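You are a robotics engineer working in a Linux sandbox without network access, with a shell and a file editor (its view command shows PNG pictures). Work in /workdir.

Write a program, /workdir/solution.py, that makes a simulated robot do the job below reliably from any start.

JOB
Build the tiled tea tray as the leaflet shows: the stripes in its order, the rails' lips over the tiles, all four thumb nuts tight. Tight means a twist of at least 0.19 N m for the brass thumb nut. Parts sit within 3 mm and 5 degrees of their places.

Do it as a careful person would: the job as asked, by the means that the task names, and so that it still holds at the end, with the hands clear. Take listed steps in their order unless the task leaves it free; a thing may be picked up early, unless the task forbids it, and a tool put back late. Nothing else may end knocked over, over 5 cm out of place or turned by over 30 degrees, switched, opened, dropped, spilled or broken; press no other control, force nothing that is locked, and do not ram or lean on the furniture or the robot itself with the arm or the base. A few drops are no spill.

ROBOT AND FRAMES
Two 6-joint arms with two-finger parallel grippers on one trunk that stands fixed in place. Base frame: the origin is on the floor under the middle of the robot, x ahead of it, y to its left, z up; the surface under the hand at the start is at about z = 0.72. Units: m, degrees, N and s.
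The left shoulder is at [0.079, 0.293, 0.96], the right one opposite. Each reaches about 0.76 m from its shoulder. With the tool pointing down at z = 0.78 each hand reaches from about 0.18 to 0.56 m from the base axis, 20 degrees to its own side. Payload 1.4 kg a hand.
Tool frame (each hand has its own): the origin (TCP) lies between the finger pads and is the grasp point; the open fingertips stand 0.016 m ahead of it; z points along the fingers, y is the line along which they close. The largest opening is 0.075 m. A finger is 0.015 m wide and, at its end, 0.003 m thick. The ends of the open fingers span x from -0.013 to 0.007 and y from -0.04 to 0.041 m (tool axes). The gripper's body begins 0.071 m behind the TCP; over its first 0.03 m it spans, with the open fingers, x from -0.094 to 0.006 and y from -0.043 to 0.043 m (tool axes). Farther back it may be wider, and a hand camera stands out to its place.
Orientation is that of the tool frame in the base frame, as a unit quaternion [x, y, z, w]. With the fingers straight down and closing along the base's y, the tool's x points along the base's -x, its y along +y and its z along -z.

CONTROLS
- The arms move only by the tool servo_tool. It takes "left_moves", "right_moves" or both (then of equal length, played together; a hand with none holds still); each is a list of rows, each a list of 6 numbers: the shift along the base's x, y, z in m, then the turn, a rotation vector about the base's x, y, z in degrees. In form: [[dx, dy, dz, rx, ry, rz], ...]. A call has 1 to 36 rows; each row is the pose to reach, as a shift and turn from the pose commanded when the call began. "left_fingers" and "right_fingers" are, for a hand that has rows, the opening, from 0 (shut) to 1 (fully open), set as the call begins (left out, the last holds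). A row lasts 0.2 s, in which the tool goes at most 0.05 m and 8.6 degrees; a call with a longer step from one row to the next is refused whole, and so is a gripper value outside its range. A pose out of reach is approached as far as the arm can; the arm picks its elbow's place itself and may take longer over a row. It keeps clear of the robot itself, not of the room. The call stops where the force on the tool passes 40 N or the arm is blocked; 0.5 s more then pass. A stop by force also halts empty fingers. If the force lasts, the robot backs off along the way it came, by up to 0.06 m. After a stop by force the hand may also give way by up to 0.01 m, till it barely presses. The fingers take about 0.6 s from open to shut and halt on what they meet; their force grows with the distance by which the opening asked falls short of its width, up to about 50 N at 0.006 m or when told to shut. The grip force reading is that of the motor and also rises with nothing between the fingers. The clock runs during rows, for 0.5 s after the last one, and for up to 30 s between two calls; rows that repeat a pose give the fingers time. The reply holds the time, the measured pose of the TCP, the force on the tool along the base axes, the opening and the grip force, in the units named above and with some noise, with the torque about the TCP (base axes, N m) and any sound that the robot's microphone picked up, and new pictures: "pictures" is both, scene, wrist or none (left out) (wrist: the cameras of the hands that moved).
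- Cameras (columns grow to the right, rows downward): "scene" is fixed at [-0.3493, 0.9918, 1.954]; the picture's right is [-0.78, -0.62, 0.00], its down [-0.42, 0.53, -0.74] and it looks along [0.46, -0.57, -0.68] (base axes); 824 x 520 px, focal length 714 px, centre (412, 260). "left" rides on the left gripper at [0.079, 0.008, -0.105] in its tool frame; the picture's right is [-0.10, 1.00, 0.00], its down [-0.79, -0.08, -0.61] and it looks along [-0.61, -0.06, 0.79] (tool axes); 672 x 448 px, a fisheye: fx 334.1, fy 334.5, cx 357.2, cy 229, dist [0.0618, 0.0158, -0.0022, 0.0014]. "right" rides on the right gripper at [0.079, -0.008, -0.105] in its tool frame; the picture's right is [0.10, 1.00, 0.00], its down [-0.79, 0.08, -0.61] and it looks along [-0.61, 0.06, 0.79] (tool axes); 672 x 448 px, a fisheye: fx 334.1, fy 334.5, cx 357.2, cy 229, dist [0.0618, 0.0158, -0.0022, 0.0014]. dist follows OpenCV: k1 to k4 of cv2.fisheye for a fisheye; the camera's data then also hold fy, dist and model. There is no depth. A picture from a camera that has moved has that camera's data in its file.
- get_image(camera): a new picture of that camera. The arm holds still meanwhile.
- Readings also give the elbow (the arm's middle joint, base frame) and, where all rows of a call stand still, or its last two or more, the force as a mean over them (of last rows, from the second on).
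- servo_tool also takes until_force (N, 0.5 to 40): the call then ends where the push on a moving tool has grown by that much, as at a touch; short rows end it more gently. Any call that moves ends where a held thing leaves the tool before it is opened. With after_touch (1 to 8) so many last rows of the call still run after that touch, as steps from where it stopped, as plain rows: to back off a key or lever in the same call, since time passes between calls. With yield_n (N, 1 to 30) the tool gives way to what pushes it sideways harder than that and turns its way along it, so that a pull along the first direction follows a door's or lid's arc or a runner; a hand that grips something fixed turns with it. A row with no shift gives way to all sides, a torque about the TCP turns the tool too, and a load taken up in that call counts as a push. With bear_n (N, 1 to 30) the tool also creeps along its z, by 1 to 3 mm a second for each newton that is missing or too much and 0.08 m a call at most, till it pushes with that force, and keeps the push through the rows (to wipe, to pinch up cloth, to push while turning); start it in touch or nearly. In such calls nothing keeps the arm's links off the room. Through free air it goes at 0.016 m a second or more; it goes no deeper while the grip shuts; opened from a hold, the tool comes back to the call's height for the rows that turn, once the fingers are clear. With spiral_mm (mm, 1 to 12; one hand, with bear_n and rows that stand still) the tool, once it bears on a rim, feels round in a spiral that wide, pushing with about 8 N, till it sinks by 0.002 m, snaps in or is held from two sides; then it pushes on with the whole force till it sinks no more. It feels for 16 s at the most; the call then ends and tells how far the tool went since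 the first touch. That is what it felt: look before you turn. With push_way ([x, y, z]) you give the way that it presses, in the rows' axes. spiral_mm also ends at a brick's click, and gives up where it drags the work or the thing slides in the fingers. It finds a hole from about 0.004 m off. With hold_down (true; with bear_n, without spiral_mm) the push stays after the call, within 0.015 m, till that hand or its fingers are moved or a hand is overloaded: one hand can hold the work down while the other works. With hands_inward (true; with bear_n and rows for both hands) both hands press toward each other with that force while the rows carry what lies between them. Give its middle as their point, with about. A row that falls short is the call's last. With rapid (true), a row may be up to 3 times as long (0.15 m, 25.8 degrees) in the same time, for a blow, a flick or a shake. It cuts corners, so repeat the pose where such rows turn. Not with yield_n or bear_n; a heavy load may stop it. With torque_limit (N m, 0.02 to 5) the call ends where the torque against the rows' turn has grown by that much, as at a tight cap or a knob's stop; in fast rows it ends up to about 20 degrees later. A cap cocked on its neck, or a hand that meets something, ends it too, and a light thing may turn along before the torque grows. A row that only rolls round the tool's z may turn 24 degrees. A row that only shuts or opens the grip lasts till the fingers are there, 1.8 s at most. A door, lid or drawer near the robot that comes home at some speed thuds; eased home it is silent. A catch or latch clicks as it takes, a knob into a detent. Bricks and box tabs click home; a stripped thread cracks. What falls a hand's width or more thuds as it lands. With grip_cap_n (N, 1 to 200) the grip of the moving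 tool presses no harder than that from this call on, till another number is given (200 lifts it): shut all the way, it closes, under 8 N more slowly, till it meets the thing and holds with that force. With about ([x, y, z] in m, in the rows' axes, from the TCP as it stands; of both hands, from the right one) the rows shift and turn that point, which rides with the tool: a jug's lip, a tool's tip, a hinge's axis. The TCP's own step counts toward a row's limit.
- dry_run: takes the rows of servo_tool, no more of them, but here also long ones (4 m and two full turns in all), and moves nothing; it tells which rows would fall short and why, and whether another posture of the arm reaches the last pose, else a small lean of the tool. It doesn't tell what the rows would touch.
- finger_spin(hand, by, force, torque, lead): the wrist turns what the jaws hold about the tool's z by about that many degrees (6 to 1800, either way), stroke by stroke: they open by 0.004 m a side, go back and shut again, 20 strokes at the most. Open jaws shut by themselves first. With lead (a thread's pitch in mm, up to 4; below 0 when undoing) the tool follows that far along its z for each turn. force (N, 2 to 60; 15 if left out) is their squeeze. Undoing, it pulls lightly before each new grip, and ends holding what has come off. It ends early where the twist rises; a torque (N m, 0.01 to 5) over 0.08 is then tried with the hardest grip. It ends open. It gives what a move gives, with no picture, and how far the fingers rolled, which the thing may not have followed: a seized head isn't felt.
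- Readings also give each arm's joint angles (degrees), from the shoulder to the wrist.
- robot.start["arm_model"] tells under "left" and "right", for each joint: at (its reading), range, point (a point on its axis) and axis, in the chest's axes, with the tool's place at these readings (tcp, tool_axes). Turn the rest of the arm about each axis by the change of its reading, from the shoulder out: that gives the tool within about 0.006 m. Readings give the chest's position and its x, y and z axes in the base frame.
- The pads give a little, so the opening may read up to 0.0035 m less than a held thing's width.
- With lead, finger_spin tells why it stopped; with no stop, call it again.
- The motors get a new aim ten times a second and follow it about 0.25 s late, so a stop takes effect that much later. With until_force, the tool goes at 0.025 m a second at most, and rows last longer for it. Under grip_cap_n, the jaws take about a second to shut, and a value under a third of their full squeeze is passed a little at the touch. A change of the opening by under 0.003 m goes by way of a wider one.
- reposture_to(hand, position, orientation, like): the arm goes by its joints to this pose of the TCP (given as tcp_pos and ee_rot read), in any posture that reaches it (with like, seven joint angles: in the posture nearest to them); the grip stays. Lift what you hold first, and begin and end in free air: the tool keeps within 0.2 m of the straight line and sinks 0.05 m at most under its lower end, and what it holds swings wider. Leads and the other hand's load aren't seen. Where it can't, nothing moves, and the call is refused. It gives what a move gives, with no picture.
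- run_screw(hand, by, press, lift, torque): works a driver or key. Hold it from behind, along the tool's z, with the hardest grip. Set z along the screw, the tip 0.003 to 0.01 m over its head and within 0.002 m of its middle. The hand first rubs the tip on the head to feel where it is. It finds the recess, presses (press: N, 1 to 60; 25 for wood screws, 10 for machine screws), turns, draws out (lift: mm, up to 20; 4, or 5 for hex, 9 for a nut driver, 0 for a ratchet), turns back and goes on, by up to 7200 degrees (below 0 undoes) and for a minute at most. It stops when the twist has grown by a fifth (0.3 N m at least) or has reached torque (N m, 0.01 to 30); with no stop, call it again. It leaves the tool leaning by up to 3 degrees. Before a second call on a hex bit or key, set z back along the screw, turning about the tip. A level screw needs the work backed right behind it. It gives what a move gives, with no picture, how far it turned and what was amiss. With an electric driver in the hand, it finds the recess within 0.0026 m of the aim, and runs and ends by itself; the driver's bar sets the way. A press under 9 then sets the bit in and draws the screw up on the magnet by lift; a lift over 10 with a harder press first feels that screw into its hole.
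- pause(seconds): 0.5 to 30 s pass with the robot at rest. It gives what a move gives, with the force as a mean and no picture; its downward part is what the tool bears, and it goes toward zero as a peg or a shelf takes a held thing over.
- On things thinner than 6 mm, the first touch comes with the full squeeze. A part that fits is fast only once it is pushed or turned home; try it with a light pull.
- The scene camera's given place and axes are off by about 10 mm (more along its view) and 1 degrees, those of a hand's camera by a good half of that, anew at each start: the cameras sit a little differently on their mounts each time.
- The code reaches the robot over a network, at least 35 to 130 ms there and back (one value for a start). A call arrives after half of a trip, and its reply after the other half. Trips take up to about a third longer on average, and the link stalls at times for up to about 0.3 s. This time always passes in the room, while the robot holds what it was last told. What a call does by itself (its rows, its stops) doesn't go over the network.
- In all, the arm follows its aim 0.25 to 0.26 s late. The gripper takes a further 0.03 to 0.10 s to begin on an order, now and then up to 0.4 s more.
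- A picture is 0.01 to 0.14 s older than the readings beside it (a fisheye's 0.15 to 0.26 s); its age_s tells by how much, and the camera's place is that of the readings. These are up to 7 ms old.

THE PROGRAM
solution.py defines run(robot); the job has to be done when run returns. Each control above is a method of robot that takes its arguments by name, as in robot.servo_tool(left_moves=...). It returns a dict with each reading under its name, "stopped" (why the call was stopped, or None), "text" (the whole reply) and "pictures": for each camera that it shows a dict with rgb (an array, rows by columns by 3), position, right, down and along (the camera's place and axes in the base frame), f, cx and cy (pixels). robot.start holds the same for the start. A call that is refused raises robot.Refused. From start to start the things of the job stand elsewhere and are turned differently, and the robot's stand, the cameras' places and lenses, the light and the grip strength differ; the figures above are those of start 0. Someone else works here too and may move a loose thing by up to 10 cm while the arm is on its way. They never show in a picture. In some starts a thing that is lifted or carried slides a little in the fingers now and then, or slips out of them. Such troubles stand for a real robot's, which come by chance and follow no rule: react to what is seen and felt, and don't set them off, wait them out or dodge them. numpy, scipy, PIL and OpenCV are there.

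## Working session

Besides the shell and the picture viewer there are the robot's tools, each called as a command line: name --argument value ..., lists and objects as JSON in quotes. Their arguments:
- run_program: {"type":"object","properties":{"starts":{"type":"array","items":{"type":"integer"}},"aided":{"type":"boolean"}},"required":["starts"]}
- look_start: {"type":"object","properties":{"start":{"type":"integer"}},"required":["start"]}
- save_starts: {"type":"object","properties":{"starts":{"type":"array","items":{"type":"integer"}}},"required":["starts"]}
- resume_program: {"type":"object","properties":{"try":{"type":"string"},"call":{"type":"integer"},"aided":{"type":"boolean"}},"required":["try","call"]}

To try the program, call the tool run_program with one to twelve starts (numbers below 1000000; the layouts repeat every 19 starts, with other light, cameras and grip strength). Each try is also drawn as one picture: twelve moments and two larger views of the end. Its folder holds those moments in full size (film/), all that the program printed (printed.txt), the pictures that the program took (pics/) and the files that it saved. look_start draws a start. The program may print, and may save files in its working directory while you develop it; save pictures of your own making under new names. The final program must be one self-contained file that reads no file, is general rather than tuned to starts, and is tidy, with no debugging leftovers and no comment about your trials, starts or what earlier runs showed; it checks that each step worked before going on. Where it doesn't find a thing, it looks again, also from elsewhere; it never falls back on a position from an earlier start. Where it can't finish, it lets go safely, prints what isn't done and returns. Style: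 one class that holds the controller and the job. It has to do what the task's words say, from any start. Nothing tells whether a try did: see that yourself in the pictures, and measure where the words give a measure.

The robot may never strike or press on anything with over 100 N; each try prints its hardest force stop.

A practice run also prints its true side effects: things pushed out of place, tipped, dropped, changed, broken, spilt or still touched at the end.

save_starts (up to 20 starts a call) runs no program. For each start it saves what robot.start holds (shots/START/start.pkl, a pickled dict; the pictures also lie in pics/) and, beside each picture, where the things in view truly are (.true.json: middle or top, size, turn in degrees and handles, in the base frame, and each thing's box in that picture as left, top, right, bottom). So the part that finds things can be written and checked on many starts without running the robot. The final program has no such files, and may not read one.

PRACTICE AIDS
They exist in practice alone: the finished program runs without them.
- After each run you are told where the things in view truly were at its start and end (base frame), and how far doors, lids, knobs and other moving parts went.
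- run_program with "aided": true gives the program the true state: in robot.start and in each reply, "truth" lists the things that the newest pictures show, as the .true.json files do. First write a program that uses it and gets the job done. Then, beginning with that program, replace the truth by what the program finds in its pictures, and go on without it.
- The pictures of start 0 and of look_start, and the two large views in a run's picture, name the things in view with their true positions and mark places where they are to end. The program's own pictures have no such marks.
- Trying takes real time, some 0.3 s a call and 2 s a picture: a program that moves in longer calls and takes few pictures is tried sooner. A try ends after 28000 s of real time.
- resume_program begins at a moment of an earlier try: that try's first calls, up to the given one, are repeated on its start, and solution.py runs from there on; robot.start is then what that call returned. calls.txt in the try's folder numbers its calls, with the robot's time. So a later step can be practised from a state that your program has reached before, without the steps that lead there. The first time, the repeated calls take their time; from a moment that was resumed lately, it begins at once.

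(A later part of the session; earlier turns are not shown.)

```bash
cd /workdir; cat src/e_touch.py; sed -n '/STEP 9/,$p' runs/019_start124/log.txt | head -60 | cut -c1-240
```

```text
# ---------------------------------------------------------------- grips
# A grip is the tool's pose in the part's frame.

GRIP_DEPTH = {'tile': 0.0042, 'rail': 0.0055, 'bar': 0.006, 'nut': 0.0085}
HOVER, PLAY = 0.026, 0.0055


def grip_width(part):
    return part.size[1] + 0.005 * (part.kind == 'rail')


def skew_of(part, grips):
    """By what angle the fingers turn the part as they shut in those grips."""
    return np.arctan2(-grips[..., 0, 1] * grips[..., 1, 1], grips[..., 1, 1] ** 2) * (part.kind != 'nut')


def opening(part, grips, play=PLAY):
    """How wide the fingers must be open to come to those grips with so much play on either side."""
    skew = np.abs(skew_of(part, grips))
    return (grip_width(part) + 2 * play + 0.016 * np.sin(skew)) / np.cos(skew)


def symmetries(part):
    """The turns after which the part looks the same."""
    return about(2, np.linspace(0, 2 * np.pi, 24 if part.kind == 'nut' else 2 - part.sided, endpoint=False))


def grip_at(tip, yaw, tilt, lean=0):
    """The grip with the fingertips at that point; the angles are in degrees."""
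    pose = tool_pose(tip, yaw * DEG, tilt * DEG, lean * DEG)
    return pose @ rigid((0, 0, -TIP))


def righting_grips():
    """Grips across the rim of a nut that leans.  It is put down as if held in a less tilted grip,
    which brings it near enough to upright to fall on its boss."""
    for tilt, beyond, limits in itertools.product(range(-156, 157, 6), (0.0035, 0.001), ((-32, 38), (-20, 28))):
        shown = np.clip(tilt, *limits)
        pose, hold = (grip_at(NUT_MIDDLE * UP, 0, angle) @ rigid((0, 0, beyond)) for angle in (tilt, shown))
        hold = raised(hold, nut_depth(np.cos((tilt - shown) * DEG)) - NUT_MIDDLE)
        yield pose, hold, (shown / 30) ** 2 + ((tilt - shown) / 12) ** 2 + (beyond < 0.002), False


def plain_grips(part):
    """Grips across a part that lies flat.  One that is skew or leans squares the part up as it shuts."""
    reach, best = {'tile': (0.06, -0.02), 'rail': (0.125, -0.105), 'bar': (0.06, -0.025), 'nut': (0, 0)}[part.kind]
    skews = (0, -14, 14, -28, 28) if part.kind == 'tile' else (0, 180)[:1 + part.sided]
    width, nut = grip_width(part), part.kind == 'nut'
    for tilt, lean, skew in itertools.product(range(-32 * nut, 41, 8), (0, -7, 7, -14, 14), skews):
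        slope, straight = width * abs(np.sin(lean * DEG)), lean == 0 and skew % 180 == 0
        if slope < 0.0045:
            depth = GRIP_DEPTH[part.kind] if straight else 0.008
            height = part.size[2] - depth + 0.003 * abs(np.sin(tilt * DEG)) + slope / 2 + PLAY * abs(np.sin(lean * DEG))
            pose, hold = grip_at(height * UP, skew, tilt, lean), grip_at(height * UP, 180 * (skew == 180), tilt)
            for offset in np.arange(-reach, reach + MM, 0.01):
                shift = rigid((-offset if skew == 180 else offset, (width - part.size[1]) / 2, 0))
                cost = ((offset - best) / 0.04) ** 2 + (tilt / 20) ** 2 + abs(lean) / 6 + abs(wrap(skew, 180)) / 7
                yield shift @ pose, shift @ hold, cost, straight and tilt <= 24 and (part.kind != 'tile' or offset < 0.015)


def grips_on(part):
    """Ways to hold a part: how the fingers come to it, how it then sits in them, what that costs,
    and whether it is square enough to fit the part with."""
    columns = zip(*plain_grips(part), *(righting_grips() if leans(part) else ()))
    return Record(**dict(zip(('poses', 'holds', 'costs', 'square'), map(np.array, columns))))


def some_grips(grips, chosen):
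    return Record(poses=grips.poses[chosen], holds=grips.holds[chosen], ends=grips.holds[chosen], costs=grips.costs[chosen])


def hand_points(gap):
    """Points on the hand's lower faces, in the tool's frame: of the fingertips, and of the rest."""
    z = np.r_[TIP:0.003:-0.003, 0.0:-0.066:-0.005]
    thickness, back = np.interp(z, FINGER_Z, FINGER_THICKNESS), np.interp(z, FINGER_Z, FINGER_BACK)
    front = np.full_like(z, FINGER_FRONT)
    fingers = np.vstack([np.c_[x, side * (gap / 2 + y), z] for side in (-1, 1) for x, y in (
        (front, thickness), (back, 0 * z + MM), ((front + back) / 2, thickness * 0.6))])
    body = ground_grid((-0.094, -0.05), (0.01, 0.051), -0.068, 0.0125).reshape(-1, 3)
    flanks = list(itertools.product((-0.094, -0.06, -0.025, 0.006), (-0.05, 0.05), (-0.09, -0.115, -0.14)))
    camera = ground_grid((0.03, -0.02), (0.111, 0.021), -0.088, 0.02).reshape(-1, 3)
    return fingers[fingers[:, 2] > 0.002], np.vstack([fingers[fingers[:, 2] <= 0.002], body, flanks, camera])


def dip(grip):
    """How a tile in that grip is pitched, its far end on the pocket's floor, so that the fingertips
    stay above its neighbour."""
    far, tips = -np.sign(grip[0, 0]), apply(grip, hand_points(0.0)[0])
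    x, _, z = tips[tips[:, 2].argmin()]
    slope = (TILE_HEIGHT + 0.0035 - z) / (TILE_LENGTH / 2 - far * x)
    return nudged(np.eye(4), np.array([0, 0, 0, 0, far * slope, 0]), np.array([far * TILE_LENGTH / 2, 0, 0]))


def hand_clear(tools, gaps, things):
    """For a stack of tool poses: whether the hand, open by those gaps, stays clear of the things and the table."""
    clear, gaps = np.ones(len(tools), bool), np.broadcast_to(gaps, len(tools))
    for shut, wide, beside, above in zip(hand_points(0.0), hand_points(1.0), (0.0012, 0.004), (0.0004, 0.003)):
        if clear.any():
            points = shut + gaps[clear, None, None] * (wide - shut)
            world = (points @ tools[clear, :3, :3].transpose(0, 2, 1) + tools[clear, None, :3, 3]).reshape(-1, 3)
            low = world[:, 2] < TABLE + CLUTTER_HEIGHT + above
            free = ~low
            free[low] = world[low, 2] > ground_height(world[low], things, beside) + above
            clear[clear] = free.reshape(-1, len(shut)).all(1)
    return clear


def grips_clear(part, poses, grips, play, things):
    """For stacks of a part's poses and of grips on it: whether the open hand stays clear of the things,
    and the part too as the fingers square it up."""
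    clear, skews = hand_clear(poses @ grips, opening(part, grips, play), things), skew_of(part, grips)
    turned = clear & (np.abs(skews) > 3 * DEG)
    if turned.any():
        sides = np.array(list(itertools.product(np.linspace(-0.5, 0.5, 9), (-0.55, 0.55), (0.3,)))) * part.size
        tips = (grips[turned] @ (0, 0, TIP, 1))[:, None, :3]
        local = (sides - tips) @ about(2, -skews[turned])[:, :3, :3] + tips
        world = (local @ poses[turned, :3, :3].transpose(0, 2, 1) + poses[turned, None, :3, 3]).reshape(-1, 3)
        clear[turned] = (ground_height(world, things, 0.002) < world[:, 2]).reshape(-1, len(sides)).all(1)
    return clear


def footprint(part, margin=0.0):
    """Points all over the underside of a part, in its frame."""
    half = np.array([part.size[0], grip_width(part)]) / 2 + margin
    xs, ys = (np.linspace(-h, h, int(h / 0.002) + 2) for h in half)
    return np.stack(np.broadcast_arrays(xs[:, None], ys + (grip_width(part) - part.size[1]) / 2, 0.0), -1).reshape(-1, 3)


def level_spot(part, x, y, yaw, things):
    """The pose in which the part would lie level there, with room round it, or None."""
    pose = flat_pose(x, y, 0, yaw)
    spots = footprint(part, 0.009)
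    heights = ground_height(apply(pose, spots), things)
    pose[2, 3] = heights.max()
    carried = spots[heights > pose[2, 3] - 0.001, :2]
    needed = np.minimum(part.size[:2] * (0.25, 0.4) + 0.004, 0.06) if part.kind != 'nut' else part.size[:2] / 2
    if (carried.max(0) > needed).all() and (carried.min(0) < -needed).all() and len(carried) > 0.4 * len(spots):
        return pose
    return None


def push_poses(part, point, way, tip_height):
    """Tool poses, with their costs, in which the shut fingers touch the part's side at that point,
    ready to push it that way."""
    options = list(itertools.product(np.arange(0, 360, 15), (-12, 0, 12, 24, 34), (0, -15, 15, -30, 30, -40, 40, -50, 50)))
    heading = np.arctan2(way[1], way[0])
    poses = np.array([tool_pose((0, 0, 0), heading + yaw * DEG, tilt * DEG, lean * DEG) for yaw, tilt, lean in options])
    fingers = np.vstack(hand_points(0.0))
    fingers = fingers[fingers[:, 2] > -0.03] @ poses[:, :3, :3].transpose(0, 2, 1)
    poses[:, 2, 3] = tip_height - fingers[..., 2].min(1)
    below = fingers[..., 2] + poses[:, None, 2, 3] < point[2] + 0.001
    foremost = fingers[np.arange(len(poses)), np.where(below, fingers @ way, -1).argmax(1)]
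    middle = (fingers * below[..., None]).sum(1) / below.sum(1)[:, None]
    poses[:, :2, 3] = (point - middle - ((foremost - middle) @ way)[:, None] * way)[:, :2]
    yaw, tilt, lean = np.array(options).T
    return poses, (tilt / 20) ** 2 + (lean / 20) ** 2 + np.abs(np.sin(2 * yaw * DEG)) + 2 * np.maximum(np.cos(yaw * DEG), 0)


def pushes_on(part, pose, things, shares):
    """Pushes that slide the part along itself, or swing one end round the other, by those shares of the
    free way.  Each has its stroke (point, way, distance, height of the fingertips) and the pose that it leads to."""
    def blocked(pose):
        spots = apply(pose, outline)
        return (ground_height(spots, things) > spots[:, 2] + 0.003).sum()

    outline, pushes = footprint(part, 0.004)[::3], []
    (end, side, top), touching = part.size * (0.5, 0.5, 1), blocked(pose)
    turns = about(2, np.arange(0, 360, 30 if part.kind == 'nut' else 180) * DEG)
    for turn, swing in itertools.product(turns, (0,) if part.kind == 'nut' else (0, -1, 1)):
        point, pivot = apply(pose @ turn, [(end - 0.015 * abs(swing), -swing * side, top), (0.005 - end, 0, top)])
        step = np.r_[0, 0, 0, swing * UP / norm(point - pivot)] if swing else np.r_[unit(pivot - point) * (1, 1, 0), 0, 0, 0]
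        free = 0.0
        while free < 0.083 and blocked(nudged(pose, (free + 0.006) * step, pivot)) <= touching:
            free += 0.006
        for distance in [share * free for share in shares if share * free > 0.01]:
            motion = nudged(np.eye(4), distance * step, pivot)
            stroke = point, unit(apply(motion, point) - point), distance, point[2] - top + 0.004
            pushes.append(Record(stroke=stroke, pose=motion @ pose))
    return pushes


def nut_grip(yaw, tilt):
    """A grip on a nut that stands on its stud; the angles are in degrees."""
    return grip_at((NUT_HEIGHT - 0.008 + 0.003 * abs(np.sin(tilt * DEG))) * UP, yaw, tilt)


def longest_run(flags):
    """The slice of the longest stretch of true flags."""
    ends = np.flatnonzero(np.diff(np.r_[0, flags, 0])).reshape(-1, 2)
    return slice(*max(ends, key=np.ptp, default=(0, 0)))


def chances(part, offsets, blur):
    """How likely each of the part's holes goes over its stud, at offsets of (along, across, turn)."""
    across = offsets[..., 1:2] + offsets[..., 2:] * HOLES[part.kind]
    return 1 / (1 + np.exp(np.minimum((np.hypot(offsets[..., :1], across) - CATCH[part.kind]) / blur, 30)))


def possible_errors(grip):
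    """Samples of how a held part may truly lie off from where pictures put it: along, across, turn."""
    random = np.random.default_rng(0)
    errors = random.normal(size=(1500, 3)) * (0.7 * MM, 0.55 * MM, 0.25 * DEG) * random.choice((1, 1, 1, 2), (1500, 1))
    errors[:, 1] -= errors[:, 2] * grip[0, 3]
    errors[0] = 0
    return errors
 173  410.0 STEP 9 tile 9
 174  414.6    . l [610.9 236.8 785.1 0.1] lag [0.9 0.8 0.0 -0.1 0.0 0.0] F [0.0 -0.2 0.7] Mz -0.01 G 0 gap 40.8   PIC 
 174  414.6 look [-1.9 1.1 0.0 0.1 -0.1 0.1] fix [-1.9 1.1 0.0 0.1 -0.1 0.1] share 0.69 focus 0.53 [662.9 236.0 727.5 0.2] tilt 5.84
 174  414.6 PLAN tile-beige [662.9 236.0 727.5 0.2] left cost 3.28 off -66.51 rot [0.0 -24.0 0.0] spot None
 175  416.6    . l [613.5 236.0 759.6 -0.3] lag [1.5 1.2 0.4 -0.4 -0.1 -0.0] F [-6.1 -0.1 0.4] Mz 0.01 G 0 gap 40.8    
 176  417.5    . l [612.4 234.9 758.1 -0.5] lag [1.4 1.0 -0.9 -0.2 0.1 -0.1] F [2.3 0.4 1.7] Mz -0.03 G 0 gap 40.8    
 177  418.4    . l [612.1 234.2 758.4 -0.5] lag [1.3 0.5 -1.5 -0.1 0.4 -0.1] F [-2.5 0.1 0.0] Mz -0.02 G 0 gap 40.8    
 178  419.4    . l [610.6 235.0 757.2 -0.5] lag [-0.3 0.8 -3.3 -0.0 0.3 -0.2] F [-6.5 0.6 -0.5] Mz -0.01 G 0 gap 40.8    
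 178  419.4 TROUBLE something beside the tile is in the way of the fingers
 179  420.8    . l [611.5 234.7 758.1 -0.5] lag [0.6 0.5 -2.4 -0.0 0.3 -0.2] F [3.9 -0.5 -0.6] Mz 0.01 G 0 gap 49.0    
 180  422.5    . l [608.7 234.9 807.7 -0.5] lag [-1.0 -0.5 -3.7 -0.0 -0.2 0.0] F [0.1 -0.1 -2.0] Mz 0.03 G 0 gap 49.0    
 181  425.6    . l [567.6 247.6 844.5 -36.7] lag [1.8 -1.0 -1.1 0.2 -0.0 0.3] F [-1.8 0.8 -0.7] Mz 0.01 G 41 gap 0.0   PIC 
 181  425.6 look [-1.4 -0.7 -0.3 0.1 -0.1 -0.0] fix [-1.4 -0.7 -0.3 0.1 -0.1 -0.0] share 0.74
 182  429.4    . l [565.3 232.7 845.1 23.7] lag [1.1 -0.3 -0.9 -0.0 -0.3 -0.2] F [-4.5 1.0 0.3] Mz 0.02 G 41 gap 0.0   PIC 
 182  429.4 look [1.0 1.9 -0.5 -0.2 0.1 0.1] fix [-0.4 1.2 -0.8 -0.0 0.0 0.0] share 0.82
 182  429.4 scan [662.9 236.0 720.0] found tile-beige [663.8 235.7 727.1 0.3] 0.66 missing []
 183  443.6    . l [649.5 235.0 783.1 0.4] lag [0.8 -1.3 0.4 -0.2 0.2 0.4] F [-2.5 -0.1 1.7] Mz 0.04 G 0 gap 41.2   PIC 
 183  443.6 look [-2.0 -1.8 0.3 0.3 -0.1 -0.1] fix [-2.0 -1.8 0.3 0.3 -0.1 -0.1] share 0.67 focus 0.51 [662.8 235.7 727.9 0.2] tilt 6.00
 183  443.6 PLAN tile-beige [662.8 235.7 727.9 0.2] left cost 2.62 off -28.48 rot [0.0 -32.0 0.0] spot [474.6 -51.2 740.0 -13.3]
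 184  445.7    . l [649.5 237.3 757.4 0.0] lag [-0.1 -0.8 0.2 0.2 0.1 -0.2] F [-0.2 -0.8 1.5] Mz 0.03 G 0 gap 41.2    
 184  445.7 TROUBLE something beside the tile is in the way of the fingers
 185  447.1    . l [649.5 237.2 757.3 0.1] lag [-0.1 -0.9 0.1 0.1 0.1 -0.1] F [0.9 0.1 1.4] Mz -0.01 G 0 gap 49.1    
 186  449.2    . l [644.6 238.1 810.6 0.1] lag [-0.1 -0.1 -3.1 0.1 0.1 0.0] F [0.0 -0.2 -1.4] Mz 0.01 G 0 gap 49.1    
 187  452.4    . l [567.2 248.0 843.7 -36.9] lag [1.5 -0.4 -1.9 -0.1 -0.1 0.1] F [-1.3 0.1 -0.1] Mz 0.03 G 37 gap 0.2   PIC 
 187  452.4 look [-0.7 -0.8 -0.5 0.3 -0.1 -0.1] fix [-0.7 -0.8 -0.5 0.3 -0.1 -0.1] share 0.75
 188  456.2    . l [563.0 232.4 845.1 23.9] lag [-0.4 -0.5 -1.1 -0.2 -0.2 -0.0] F [-4.6 0.8 -0.4] Mz -0.02 G 37 gap 0.2   PIC 
 188  456.2 look [1.2 1.8 -0.0 -0.2 0.2 0.1] fix [0.5 1.0 -0.6 0.0 0.1 0.1] share 0.82
 188  456.2 scan [662.8 235.7 720.0] found tile-beige [664.5 235.9 727.0 0.3] 0.60 missing []
 189  470.4    . l [637.9 235.2 783.9 0.1] lag [-1.1 -0.0 -0.2 0.1 -0.1 0.2] F [-4.2 0.4 1.4] Mz 0.01 G 0 gap 41.4   PIC 
 189  470.4 look [-1.4 -2.2 1.3 0.3 -0.1 -0.1] fix [-1.0 -1.1 0.6 0.3 -0.0 0.0] share 0.68 focus 0.50 [663.2 235.8 727.6 0.2] tilt 6.00
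 189  470.4 PLAN tile-beige [663.2 235.8 727.6 0.2] left cost 2.68 off -38.48 rot [0.0 -32.0 0.0] spot [474.6 -51.2 740.0 -13.3]
 190  472.4    . l [638.2 236.8 757.1 -0.2] lag [-0.8 -0.2 -0.5 0.1 0.1 -0.1] F [-4.5 0.6 0.8] Mz 0.06 G 0 gap 41.4    
 191  473.3    . l [639.6 237.0 757.5 -0.1] lag [-0.3 -0.1 -0.6 -0.1 -0.0 -0.1] F [1.0 -0.2 0.2] Mz -0.01 G 0 gap 41.4    
 191  473.3 TROUBLE something beside the tile is in the way of the fingers
 192  474.7    . l [639.7 236.8 757.6 -0.1] lag [-0.2 -0.3 -0.5 0.0 -0.0 -0.0] F [-3.0 0.6 0.8] Mz 0.03 G 0 gap 49.3    
 193  476.5    . l [640.4 237.7 810.9 0.0] lag [0.5 0.4 -2.9 -0.0 0.1 0.1] F [-1.5 0.0 -0.9] Mz -0.01 G 0 gap 49.3    
 194  479.7    . l [565.6 248.2 843.3 -36.9] lag [-0.5 -0.3 -2.3 -0.1 0.2 0.1] F [5.5 -0.9 0.2] Mz -0.02 G 38 gap 0.1   PIC 
 194  479.7 look [-0.8 -0.9 -0.5 0.3 -0.0 -0.2] fix [-0.8 -0.9 -0.5 0.3 -0.0 -0.2] share 0.74
 195  483.7    . l [564.8 232.4 846.1 24.0] lag [1.0 -0.7 -0.2 -0.0 -0.2 -0.0] F [-4.8 0.8 0.0] Mz 0.00 G 38 gap 0.1   PIC 
 195  483.7 look [1.2 1.8 0.2 -0.2 0.1 0.2] fix [0.4 0.9 -0.4 0.1 0.0 0.0] share 0.81
 195  483.7 scan [663.2 235.8 720.0] found tile-beige [664.9 235.9 726.9 0.4] 0.54 missing [('tile', 'beige')]
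 196  489.6    . l [376.6 277.7 844.1 -34.7] lag [0.3 -0.9 -1.4 -0.0 0.0 0.4] F [1.9 0.0 -1.3] Mz 0.04 G 38 gap 0.1   PIC 
 196  489.6 look [0.5 -0.6 -0.1 0.0 0.1 -0.2] fix [0.5 -0.6 -0.1 0.0 0.1 -0.2] share 0.73
 197  493.4    . l [383.9 261.0 845.0 26.0] lag [0.5 -1.0 -0.6 -0.1 -0.1 0.1] F [0.9 0.2 0.0] Mz -0.03 G 38 gap 0.1   PIC 
 197  493.4 look [1.2 1.3 -0.1 -0.0 0.2 0.4] fix [1.6 0.6 -0.2 0.0 0.3 0.1] share 0.81
 197  493.4 scan [384.8 276.2 720.0] found tile-beige-TIPPED [504.1 142.2 727.9 179.7] 0.47 missing [('tile', 'beige')]
 198  508.9    . l [498.8 144.6 846.7 -50.2] lag [2.0 -0.6 0.1 -0.2 -0.3 0.3] F [-4.1 0.6 0.4] Mz 0.03 G 38 gap 0.1   PIC 
 198  508.9 look [0.7 0.7 0.5 0.0 0.1 0.1] fix [0.7 0.7 0.5 0.0 0.1 0.1] share 0.69
 199  512.8    . l [499.8 125.0 846.8 10.2] lag [1.0 -0.9 0.4 -0.1 -0.0 -0.2] F [-0.5 1.5 -0.2] Mz -0.01 G 38 gap 0.1   PIC 
 199  512.8 look [-0.7 1.1 0.6 -0.0 -0.1 0.1] fix [0.0 1.8 1.1 -0.0 0.0 0.2] share 0.70
 199  512.8 scan [504.1 142.2 720.0] found tile-beige [662.6 236.3 728.5 0.2] 0.51 missing [('tile', 'beige')]
 200  523.2    . l [535.6 108.2 846.3 -52.6] lag [1.1 0.2 0.2 0.0 -0.0 0.3] F [-5.1 2.0 -1.1] Mz 0.00 G 38 gap 0.1   PIC 
 200  523.2 look [0.8 -0.7 -1.7 0.2 0.0 -0.0] fix [0.8 1.1 -0.6 0.2 0.1 0.1] share 0.83
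 201  527.0    . l [526.8 93.4 848.7 7.9] lag [0.4 -0.5 0.6 -0.3 -0.1 -0.2] F [-4.5 2.8 -0.4] Mz -0.03 G 38 gap 0.1   PIC 
 201  527.0 look [-0.3 -0.6 0.1 0.0 -0.0 -0.0] fix [0.6 0.5 -0.6 0.2 0.0 0.1] share 0.84
 201  527.0 scan [671.6 54.7 720.0] found tile-beige [664.2 235.7 727.2 0.0] 0.47 missing [('tile', 'beige')]
 202  539.3    . l [569.0 265.1 844.6 -35.1] lag [0.8 0.6 -0.9 -0.1 -0.0 0.2] F [2.6 0.0 0.4] Mz 0.02 G 38 gap 0.1   PIC 
 202  539.3 look [-0.7 1.1 0.5 0.3 0.0 0.2] fix [-0.7 1.1 0.5 0.3 0.0 0.2] share 0.78
 203  543.2    . l [567.3 246.7 845.2 25.6] lag [1.0 -0.3 0.0 -0.1 -0.3 0.0] F [-5.3 0.3 0.0] Mz -0.04 G 38 gap 0.1   PIC 
 203  543.2 look [0.5 -0.9 -0.9 -0.2 0.1 -0.2] fix [-0.1 0.1 -0.5 0.1 0.1 -0.0] share 0.81
```

```bash
cd /workdir; python w/v.py 019_start124 174 181 182 183 -s 0.9 -c 2; grep -i "beige" runs/019_start124/printed.txt | head; ls runs/019_start124
```

```text
calls.txt
film
film.png
log.txt
looks.pkl
pics
printed.txt
replies.pkl
solution.py
st
```

View /workdir/w/a.png

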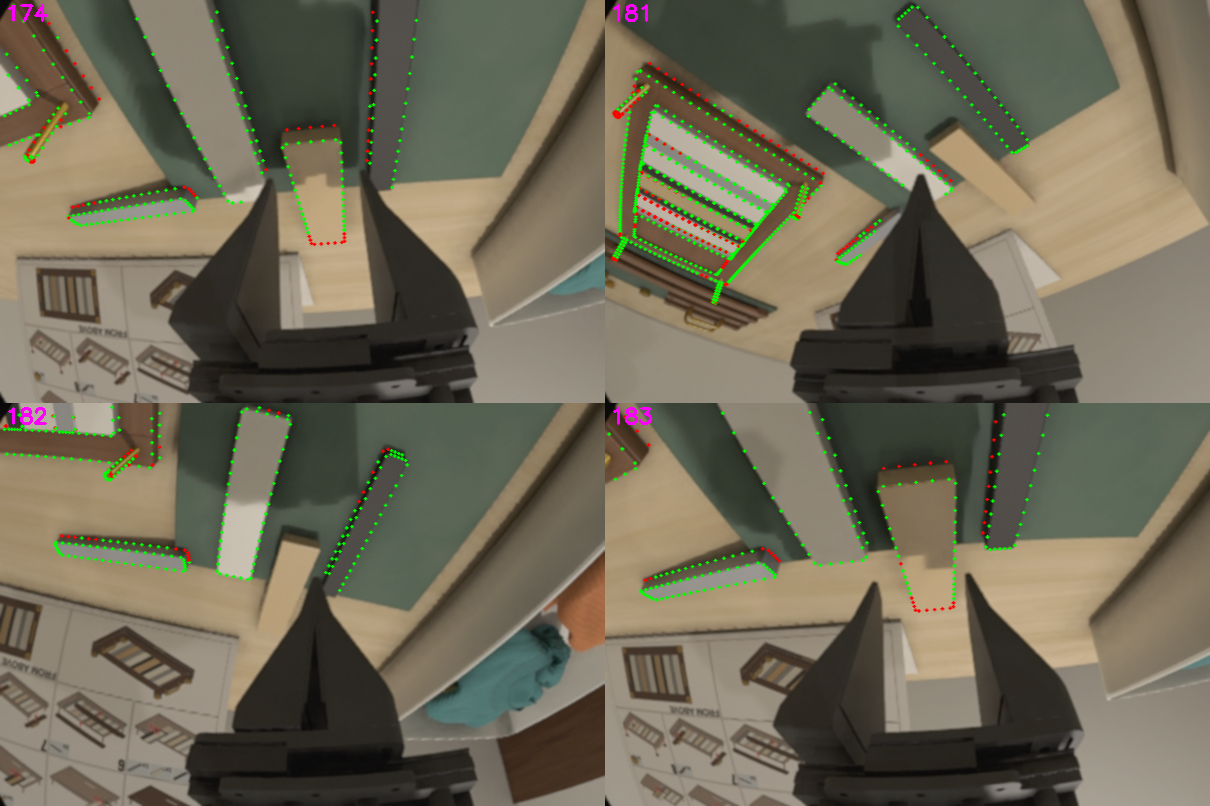

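```bash
cd /workdir; cat src/h_job.py
```

```text
    # ------------------------------------------------------------ finding lost things

    def views_of(self, place, distance, yaws=(-30, 30), at_board=None):
        """Looks at a place from different sides."""
        arm, views = self.nearest_arm(rigid(place)), []
        for yaw in yaws:
            goal = self.viewpoint(arm, place, yaw * DEG, 12 * DEG, distance)
            if goal is not None:
                reply = self.travel(arm, goal, gap=0, rest=3, picture=True)
                views.append(self.look(arm, reply, at_board=at_board))
        return views

    def scan(self, place, guesses):
        """Looks round a place for the missing parts.  A find counts for less where one has proved false."""
        views = self.views_of(place, 0.24, at_board=self.over_board(rigid(place), 0.03))
        for origin, half, height, tipped in ((self.board.pose, (0.21, 0.14), 0.03, False),
                                             (rigid(place), (0.24, 0.24), 0.014, False),
                                             (rigid(place), (0.2, 0.2), 0.028, True)):
            plan = plan_view(views, origin, half, TABLE + height)
            if plan.seen.mean() > 0.2:
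                guesses = guesses + guess_places(plan, self.missing(), self.things(), tipped)
        found = find_parts(views, guesses, self.missing(), self.things(), self.mats) if views else []
        for part in found:
            part.merit -= 0.06 * sum(overlap(part, ghost) > 0.5 for ghost in self.ghosts)
        dbg_save(self, 'scan', views, place)  #dbg
        self.parts += [part for part in found if not doubtful(part)]
        dbg('scan', place * 1000, 'found', *[x for p in found for x in (name_of(p), where(p.pose), p.merit)], 'missing', self.missing())  #dbg
        return found

    def search(self, name, last=None):
        """Looks for a missing part: round its last pose, then all over the table.  A doubtful find
        gets a closer look, and serves only if there is no better."""
        way, doubts, seen = -1 if name[0] == 'tile' else 1, [], []
        leads = [] if last is None else [make_part(*name, last)]
        places = list(apply(self.board.pose, [(side * u, v, 0) for side in (way, -way) for u, v in (
            (0.33, -0.08), (0.1, 0.2), (0.3, 0.2), (0.44, 0.04), (0.28, 0.06), (0.08, -0.07))]))
        while leads or places:
            guesses = [make_part(*name, lead.pose, lead.tipped) for lead in leads[:1]]
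            seen.append(np.r_[leads.pop(0).pose[:2, 3], TABLE] if leads else places.pop(0))
            for part in self.scan(seen[-1], guesses):
                if (part.kind, part.colour) == name:
                    if not doubtful(part):
                        return
                    doubts.append(part)
                    if part.merit > 0.44 and norm(part.pose[:2, 3] - np.array(seen)[:, :2]).min() > 0.04:
                        leads.append(part)
                        part.merit -= 0.04
        if not doubts:
            raise RuntimeError(f'a {name[0]} is not to be found')
        self.parts.append(max(doubts, key=lambda part: part.merit))
        self.parts[-1].sure = True

    def find_again(self, part):
        self.parts = without(self.parts, part)
        self.search((part.kind, part.colour), part.pose)

    def find_board_again(self):
        """Finds the board, with all that lies on it, after it has been moved."""
        arm = self.nearest_arm(self.board.pose)
        views = [self.develop(shot) for shot in self.photograph(arm, [((0, 0), yaw, 10, 0.33) for yaw in (-35, 35)], None)]
        load = [thing for thing in self.things() if thing is not arm.held and self.over_board(thing.pose)]
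        motion = find_moved(views, self.board, load)
        dbg('board again', motion is not None and mmdeg(difference(motion @ self.board.pose, self.board.pose)))  #dbg
        if motion is None:
            raise RuntimeError('the board is not to be found')
        self.shift_board(motion)

    def put_aside(self, arm):
        """Lays the held part on the board within easy reach: on the tiles, or else far from the next ones."""
        part = arm.held
        if part.kind == 'nut' or part.merit < 0.3:
            arm.grip = arm.first_grip
        spots = np.array([spot @ turn for spot in self.staging_spots(part) for turn in symmetries(part)]).reshape(-1, 4, 4)
        tools, places = spots @ inverse(arm.grip), inverse(self.board.pose) @ spots
        room, away = self.room(arm, tools), np.where(places[:, 2, 3] > FLOOR + 0.005, 0.2, places[:, 0, 3])
        best = np.argsort(-np.minimum(room, 10 * DEG) - away + (room < 0))[:min(60, (room > 0).sum())]
        best = best[hand_clear(tools[best], grip_width(part) + 2 * PLAY, self.others())]
        if len(best):
            self.stage(arm, places[best[0]])
        else:
            self.put_back(arm)

    def put_back(self, arm):
        """Lays the held part down where it was picked up."""
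        self.travel(arm, raised(arm.picked_at, 0.003), rest=3, may_stop=True)
        arm.held = None
        self.withdraw(arm)

    def withdraw(self, arm):
        """Lifts the hand clear, with its load if it still has one."""
        if arm.held and arm.gap < grip_width(arm.held) - 0.006:
            self.lost, arm.held = arm.held, None
        if not arm.parked:
            arm.fix = np.eye(4)
            self.move(arm, gap=0 if arm.held else arm.gap + 0.008, rest=3, grip_cap_n=200, may_stop=True)
            self.move(arm, self.lifted(arm, self.tool(arm), self.safe_height(arm)), pace=0.3)

    def recover(self):
        """After a mishap: lifts and empties the hands, and finds again what fell or was not in its place."""
        for arm in self.workers:
            self.withdraw(arm)
        lost, self.lost = self.lost, None
        if lost is self.board:
            self.find_board_again()
        for arm in self.workers:
            if arm.held:
                self.put_aside(arm)
        if lost and lost is not self.board:
            self.ghosts.append(lost)
            self.find_again(lost)

    # ------------------------------------------------------------ the tiles

    def fitted(self, kind):
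        return [part for part in self.parts if part.kind == kind and part.place is not None]

    def part_at(self, kind, place):
        """The part that has been fitted at the place, or None."""
        return next((part for part in self.fitted(kind) if norm((part.place - place)[:3, 3]) < MM), None)

    def choose(self, kind, colour):
        """The loose part of that kind that lies on the board, else the surest and nearest to an arm."""
        def best():
            parts = [part for part in self.parts if (part.kind, part.colour) == (kind, colour) and part.place is None]
            return min(parts, default=None, key=lambda part: (
                not self.over_board(part.pose), doubtful(part), self.remoteness(part)))

        if best() is None:
            self.search((kind, colour))
        elif doubtful(best()):
            self.find_again(best())
        return best()

    def inspect(self, parts, spots):
        """Measures parts from two sides of each spot on the board, their heights and tilts too."""
        views = sum((self.views_of(apply(self.board.pose, spot), 0.2, (-35, 35), True) for spot in spots), [])
        near = [thing for thing in self.things() if self.over_board(thing.pose)]
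        for part in parts:
            part.merit = fit_seated(views, part, without(near, part))
        free = [movable(view, freedom_of(1, 1, 1, 0.3, 0.3, 0.3), self.board.pose[:3, 3]) for view in views]
        free += [movable(part, seated_freedom(part)) for part in parts]
        polish(views, near, free, widths=(2, 1.3, 1))
        for part in parts:
            part.merit = clearness(views, part, without(near, part))
            dbg('INSPECT', name_of(part), part.merit, mmdeg(self.miss(part, part.place)))  #dbg
        dbg_save(self, 'inspect', views)  #dbg

    def insert(self, arm, place):
        """No finger fits between two tiles.  So the tile comes down pitched and beside its neighbour,
        slides to its place, and is set against the pocket's far wall; let go, its near end drops in."""
        tile, far = arm.held, -np.sign(inverse(arm.grip)[0, 0])
        crowding = [apply(inverse(self.board.pose) @ other.pose, footprint(other))[:, 0].max()
                    - (place[0, 3] - tile.size[1] / 2) for other in self.fitted('tile')]
        aside, high = 0.0035 + max([0.0] + crowding), 0.0048

        def pitched(ahead, right=0.0):
            return rigid((right, 0, 0)) @ place @ rigid((far * ahead, 0, 0)) @ dip(inverse(arm.grip))

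        def far_end():
            """How far the tile's far lower edge is beyond the pocket's wall, and how high over its floor."""
            x, _, z = apply(inverse(self.board.pose @ place) @ tile.pose, (far * TILE_LENGTH / 2, 0, 0))
            return far * x - TILE_LENGTH / 2 - MM, z

        self.bring(arm, pitched(-0.004, aside), 0.018)
        self.look(arm, self.move(arm, self.offer(arm, pitched(-0.004, aside), high), pace=0.3, rest=3, picture=True), at_board=True)
        for _ in range(3):
            self.line_up(arm, pitched(-0.004), high, (1.5, 0.7, 1.6))
            for _ in range(5):
                if far_end()[1] > 0.0008:
                    self.correct(arm, self.offer(arm, pitched(-0.004), -MM))
                    dbg('down', np.array(far_end()) / MM)  #dbg
            ahead = far * (self.board.pose @ place)[:3, 0] * (0.002 - far_end()[0])
            commands = [rigid(ahead * k / 4) @ arm.command for k in (1, 2, 3, 4, 4)]
            self.look(arm, self.servo(arm, commands, picture=True), firm=True)
            self.line_up(arm, pitched(0.001), 0.0003, (1.4, 0.9, 1.8), 3)
            dbg('insert', mmdeg(self.miss(tile, pitched(0.001))), np.array(far_end()) / MM)  #dbg
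            if far_end()[0] < 0.0014:
                break
        tile.place = place
        self.release(arm, place, 0.003)

    def lay_tile(self, index):
        """Lays a tile in its place, and has a closer look at it unless it plainly lies well."""
        tile = self.part_at('tile', stripe_place(index))
        if tile is None:
            arm, place = self.fetch(('tile', STRIPES[index]), stripe_place(index))
            tile = arm.held
            self.insert(arm, place)
            off, tile.play = self.miss(tile, tile.place), 0.8
            dbg('TILE', index, 'merit', tile.merit, mmdeg(off))  #dbg
            if tile.merit > 0.62 and (np.abs(off[:2]) < (0.002, 0.0016)).all() and tile.pose[2, 2] > 1 - 1e-9:
                return
        self.seat_tiles([tile], [tile.place[:3, 3]])

    def seat_tiles(self, tiles, spots):
        """Sees that the tiles lie flat in the pocket, and pushes down those that ride on an edge."""
        for _ in range(4):
            self.inspect(tiles, spots)
            for tile in tiles:
                if tile.merit < 0.4 or np.abs(self.miss(tile, tile.place)[:2]).max() > 0.012:
                    self.lost = tile
                    raise RuntimeError('a tile is not in its place')
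            riding = [tile for tile in tiles if highest_side(tile)[2] > TABLE + FLOOR + 0.002]
            for tile in without(tiles, *riding):
                tile.pose = flat_pose(*tile.pose[:2, 3], TABLE + FLOOR, yaw_of(tile.pose))
            if not riding:
                return
            for tile in riding:
                foot = highest_side(tile)
                way = unit((tile.pose[:3, 3] - foot) * (1, 1, 0))
                below = ground_height(foot - np.outer((0.002, 0.005, 0.008), way), self.others(tile)).max()
                distance = np.clip(difference(self.board.pose @ tile.place, tile.pose)[:3] @ way, MM, 0.01)
                self.push(tile, foot + TILE_HEIGHT * tile.pose[:3, 2], way, distance + 0.002, below + 0.0025)
                tile.pose = rigid(0.7 * distance * way) @ flat_pose(*tile.pose[:2, 3], TABLE + FLOOR, yaw_of(tile.pose))
        raise RuntimeError('a tile does not lie flat')

    def check_tiles(self):
        tiles = self.fitted('tile')
        self.seat_tiles(tiles, [(-0.07, 0, FLOOR), (0.07, 0, FLOOR)])
        for tile in tiles:
            tile.play = 0.15

    # ------------------------------------------------------------ the rails, bars and nuts

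    def hole_shifts(self, part, place):
        holes = np.outer(HOLES[part.kind], (1, 0, 0))
        return apply(part.pose, holes) - apply(self.board.pose @ place, holes)

    def hole_heights(self, part, place):
        """How high the part's holes are over their seats."""
        return self.hole_shifts(part, place)[:, 2]

    def hole_offsets(self, part, place):
        """How far the part's holes are beside their studs."""
        return norm(self.hole_shifts(part, place)[:, :2])

    def level_over(self, arm, place, height):
        """Holds the part well above its studs, so that it can come straight down on them."""
        self.hold_at(arm, place, height)
        self.line_up(arm, place, height, (2.5, 2.5, 2.5), 3)

    def find_studs(self, arm, place, top, depths):
        """Lets the held part down where its holes most likely meet the studs, till all go over them
        to those depths.  Each miss tells more of where they are.  The studs' tips are top over the seat."""
        part, errors = arm.held, possible_errors(inverse(arm.grip))
        odds = np.ones(len(errors))
        for _ in range(10):
            options = errors[:300]
            along, across, turn = -options[(chances(part, errors - options[:, None], 0.5 * MM).prod(-1) @ odds).argmax()]
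            aim = place @ flat_pose(along, across, 0, turn)
            self.hold_at(arm, aim, top + 0.004)
            if not self.line_up(arm, aim, top + 0.004, (0.7, 0.7, 1.4)) and self.hole_offsets(part, aim).max() > 0.003:
                self.move(arm, raised(self.tool(arm), 0.012), pace=0.2)
                self.level_over(arm, aim, top + 0.014)
                continue
            for depth in depths:
                self.hold_at(arm, aim, top - depth, 0.07)
                over = self.hole_heights(part, place) < top - 0.4 * depth
                dbg('PECK', part.kind, 'aim', np.r_[along / MM, across / MM, turn / DEG], 'at', mmdeg(self.miss(part, place, top)),  #dbg
                    'ends', (self.hole_heights(part, place) - top) / MM, over)  #dbg
                if not over.all():
                    break
            else:
                return aim
            likely = chances(part, errors + self.miss(part, place)[[0, 1, 5]], 0.4 * MM)
            odds *= (0.1 + np.where(over, likely, 1 - likely)).prod(-1)
        raise RuntimeError(f'the {part.kind} does not go over its studs')

    def thread(self, kind, place):
        """Lowers a rail or a bar over its two studs.  A rail is drawn outward, to pass the tiles' ends."""
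        part = self.part_at(kind, place)
        if part is None:
            arm, place = self.fetch((kind, None), place)
            part, top, outward = arm.held, STUD_TOP - place[2, 3], unit(place[:3, 3] * (1, 1, 0))
            self.bring(arm, rigid(-0.025 * outward) @ place, top + 0.014)
            self.level_over(arm, place, top + 0.012)
            aim = rigid(0.003 * outward * (kind == 'rail')) @ self.find_studs(arm, place, top, (0.009, top / 2 + 0.003))
            self.move(arm, self.offer(arm, aim, 0.4 * top), self.offer(arm, aim, 0.003), pace=0.1, rest=2)
            part.place = place
            self.release(arm, place, rise=0.04)
            dbg('THREAD end', part.merit, mmdeg(self.miss(part, place)))  #dbg
        self.inspect([part], apply(part.place, np.outer(HOLES[kind], (0.85, 0, 0))))
        off = self.miss(part, part.place)
        if part.merit < 0.35 or norm(off[:2]) > 0.003 or self.hole_heights(part, part.place).max() > 0.003:
            self.lost = part if part.merit < 0.35 else None
            part.place = None
            raise RuntimeError(f'the {kind} is not seated')
        part.pose, part.play = flat_pose(*part.pose[:2, 3], TABLE + place[2, 3], yaw_of(part.pose)), 0.3

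    def set_nut(self, place):
        """Puts a nut on its stud.  A touch beside the hole first tells just how high the stud's tip is."""
        top = STUD_TOP - place[2, 3]
        arm, place = self.fetch(('nut', None), place, top)
        nut = arm.held
        self.bring(arm, place, top + 0.018)
        beside = place @ rigid(0.0052 * unit(arm.grip[1, :3] * (1, 1, 0)))
        self.hold_at(arm, beside, top + 0.004)
        self.hold_at(arm, beside, top - 0.0045, 0.07)
        felt = self.hole_heights(nut, place)[0]
        dbg('NUT reference', (felt - top) / MM, mmdeg(self.miss(nut, beside, top)))  #dbg
        self.move(arm, self.offer(arm, beside, top + 0.004), pace=0.2)
        self.find_studs(arm, place, np.clip(felt, top - 0.0025, top + 0.0025), (0.008,))
        arm.held, nut.place, nut.play = None, place, 0.6
        nut.pose = raised(self.board.pose @ place, self.hole_heights(nut, place)[0] + top - felt)
        self.move(arm, gap=grip_width(nut) + 2 * PLAY, rest=2)

    def plan_stroke(self, nut):
        """The arm, and its grips in the order of the turn, for the longest stroke round the nut."""
        plans = []
        for arm, tilt in itertools.product(self.workers, (15, 8, 22, 0, 30, -8, -15, -22, -30)):
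            outward = nut.pose[:2, 3] - arm.foot[:2, 3]
            yaws = np.arctan2(outward[1], outward[0]) - yaw_of(nut.pose) + np.linspace(80, -80, 17) * DEG
            grips = np.array([nut_grip(yaw / DEG, tilt) for yaw in yaws])
            tools = self.board.pose @ nut.place @ grips
            good = self.room(arm, tools) > 5 * DEG
            good[good] = hand_clear(tools[good], grip_width(nut) + 0.009, self.others(nut))
            plans.append(Record(arm=arm, grips=grips[longest_run(good)], tilt=tilt))
        plan = max(plans, key=lambda plan: len(plan.grips) - abs(plan.tilt - 14) / 8 + 2 * (not plan.arm.parked))
        dbg('STROKE', plan.arm.side, plan.tilt, len(plan.grips))  #dbg
        return plan.arm, plan.grips

    def make_room(self, place):
        """Slides the tray back a little if the robot's stand keeps the hand from turning round a front stud."""
        nut, rail = make_part('nut'), min(self.fitted('rail'), key=lambda rail: rail.place[1, 3])
        nut.place, nut.pose = place, self.board.pose @ place
        while place[1, 3] < 0 and self.slid + SLIDE <= MOST_SLIDE and len(self.plan_stroke(nut)[1]) < 11:
            edge, way = apply(self.board.pose, (0, -self.board.size[1] / 2, FRAME_TOP + RAIL_HEIGHT)), self.board.pose[:3, 1]
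            self.push(rail, edge, way, SLIDE, TABLE + FRAME_TOP + 0.004)
            self.shift_board(rigid(SLIDE * way))
            self.slid += SLIDE
            self.views_of(self.board.pose[:3, 3], 0.26, (0,), True)
            nut.pose = self.board.pose @ place

    def swing(self, arm, nut, goal, gap, **options):
        """Sets the fingers, then takes the hand quickly round the nut to that grip."""
        turn = wrap(yaw_of(nut.pose @ goal) - yaw_of(self.tool(arm)))
        count = int(abs(turn) / (20 * DEG)) + 1
        commands = [self.reading_for(arm, nut.pose @ about(2, turn * (index / count - 1)) @ goal) for index in range(count + 1)]
        return self.servo(arm, [arm.command] * 2 + commands + commands[-1:], gap, rapid=True, **options)

    def gauge_nut(self, arm, nut, reply):
        """How high the nut on its stud still is over its seat."""
        view = self.look(arm, reply, at_board=True)
        height = self.hole_heights(nut, nut.place)[0]
        nut.merit = clearness([view], nut, [])
        dbg('NUT', nut.merit, mmdeg(self.miss(nut, nut.place))[:3])  #dbg
        nut.pose = raised(self.board.pose @ nut.place, max(height, 0))
        return height

    def twist(self, arm, nut):
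        """Turns the hand a step clockwise round the nut.  Returns the torque that it then bears."""
        pivot = self.read_point(arm, nut.pose[:3, 3])
        commands = [nudged(arm.command, np.r_[0, 0, 0, -angle * DEG * UP], pivot) for angle in (3, 6, 6, 6)]
        return self.servo(arm, commands)[f'{arm.side}_moment'][2]

    def twist_tight(self, arm, nut, grips):
        """Turns the nut step by step with a firm grip.  Tells whether it takes enough torque: once
        with the whole margin, or steadily with half of it while the fingers slip."""
        start = nut.pose @ grips[max(len(grips) // 2 - 4, 0)]
        self.move(arm, start, rest=2)
        self.correct(arm, start)
        idle, spare = np.clip(self.twist(arm, nut), 0.03, 0.12), [-TIGHT]
        self.move(arm, gap=0, grip_cap_n=40, rest=4)
        while len(spare) < min(11, 1.6 * len(grips) - 1) and spare[-1] < TWIST_MARGIN:
            spare.append(self.twist(arm, nut) - idle - TIGHT)
        dbg('TWIST idle', idle, np.array(spare[1:]) * 100 + 19)  #dbg
        self.move(arm, gap=grip_width(nut) + 0.008, grip_cap_n=200, rest=3)
        return spare[-1] >= TWIST_MARGIN or min(spare[-4:]) > TWIST_MARGIN / 2

    def run_down(self, arm, nut, grips):
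        """Spins the nut with a light grip till it resists or sinks no more, then twists it tight."""
        heights, resists = [], False
        for _ in range(MOST_STROKES):
            reply = self.swing(arm, nut, grips[0], grip_width(nut) + 0.008, picture=True)
            heights.append(self.gauge_nut(arm, nut, reply))
            stalled = len(heights) > 4 and np.mean(heights[-5:-3]) - np.mean(heights[-2:]) < 0.0003
            if (resists or stalled) and heights[-1] < 0.003:
                resists = False
                if self.twist_tight(arm, nut, grips):
                    return
                heights = heights[-1:]
            else:
                goal = raised(grips[-1], -0.0015 * (len(heights) < 4 and heights[-1] > 0.003))
                resists = self.swing(arm, nut, goal, 0.018, grip_cap_n=16, torque_limit=0.1, may_stop=True)['stopped']
        raise RuntimeError('a nut does not get tight')

    def screw(self, place):
        """Sets a nut on its stud and turns it tight."""
        if self.part_at('nut', place) is None:
            self.make_room(place)
            self.set_nut(place)
        nut = self.part_at('nut', place)
        arm, grips = self.plan_stroke(nut)
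        if len(grips) < 3:
            raise RuntimeError('the nut is out of reach')
        middle = grips[len(grips) // 2]
        reply = self.travel(arm, raised(nut.pose @ middle, 0.016), gap=grip_width(nut) + 2 * PLAY, rest=3, picture=True)
        self.gauge_nut(arm, nut, reply)
        if nut.merit < 0.3:
            self.lost = nut
            raise RuntimeError('a nut has left its stud')
        self.move(arm, nut.pose @ middle, pace=0.3)
        self.run_down(arm, nut, grips)
        self.gauge_nut(arm, nut, self.move(arm, raised(self.tool(arm), HOVER), pace=0.4, rest=3, picture=True))
        nut.play = 0.3

    # ------------------------------------------------------------ the job

    def steps(self):
        """The leaflet's steps: what each one is, and the method and arguments that do it."""
        steps = [('the survey of the kit', self.survey)]
        steps += [(f'tile {index + 1}', self.lay_tile, index) for index in range(len(STRIPES))]
        steps += [('the check of the tiles', self.check_tiles)]
        steps += [(f'the {name} rail', self.thread, 'rail', flat_pose(0, v * STUD_V, FRAME_TOP, np.pi * (v > 0)))
                  for name, v in (('front', -1), ('back', 1))]
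        steps += [(f'the {name} bar', self.thread, 'bar', flat_pose(u * STUD_U, 0, FRAME_TOP + RAIL_HEIGHT, np.pi / 2))
                  for name, u in (('left', -1), ('right', 1))]
        seats = [flat_pose(u, v, FRAME_TOP + RAIL_HEIGHT + BAR_HEIGHT, 0) for u, v in STUDS]
        return steps + [(f'nut {index + 1}', self.screw, seat) for index, seat in enumerate(seats)]

    def persist(self, step, *arguments):
        """Does a step, and again after each mishap, up to a limit.  Returns the last mishap if all fail."""
        mishap = None
        for _ in range(ATTEMPTS):
            try:
                if mishap:
                    self.recover()
                step(*arguments)
                return None
            except (RuntimeError, self.robot.Refused) as error:
                dbg('TROUBLE', error)  #dbg
                mishap = error
        return mishap

    def retire(self, arm):
        """Lays down what the hand still holds, and takes it out of the way."""
        self.withdraw(arm)
        if arm.held:
            self.put_back(arm)
        self.park(arm)

    def build(self):
        """Does the job, or as much of it as can be done, and ends with the hands empty and clear."""
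        steps = self.steps()
        for index, (_, *step) in enumerate(steps):
            dbg('STEP', index, _)  #dbg
            dbg_save(self, 'step%d' % index)  #dbg
            mishap = self.persist(*step)
            if mishap:
                print(f'Gave up, as {mishap}.  Not done:', ', '.join(name for name, *_ in steps[index:]))
                break
        else:
            print('The tray is built.')
        for arm in self.workers:
            self.lost = None
            if self.persist(self.retire, arm):
                print(f'The {arm.side} hand could not be taken out of the way.')


def run(robot):
    TrayBuilder(robot).build()
```

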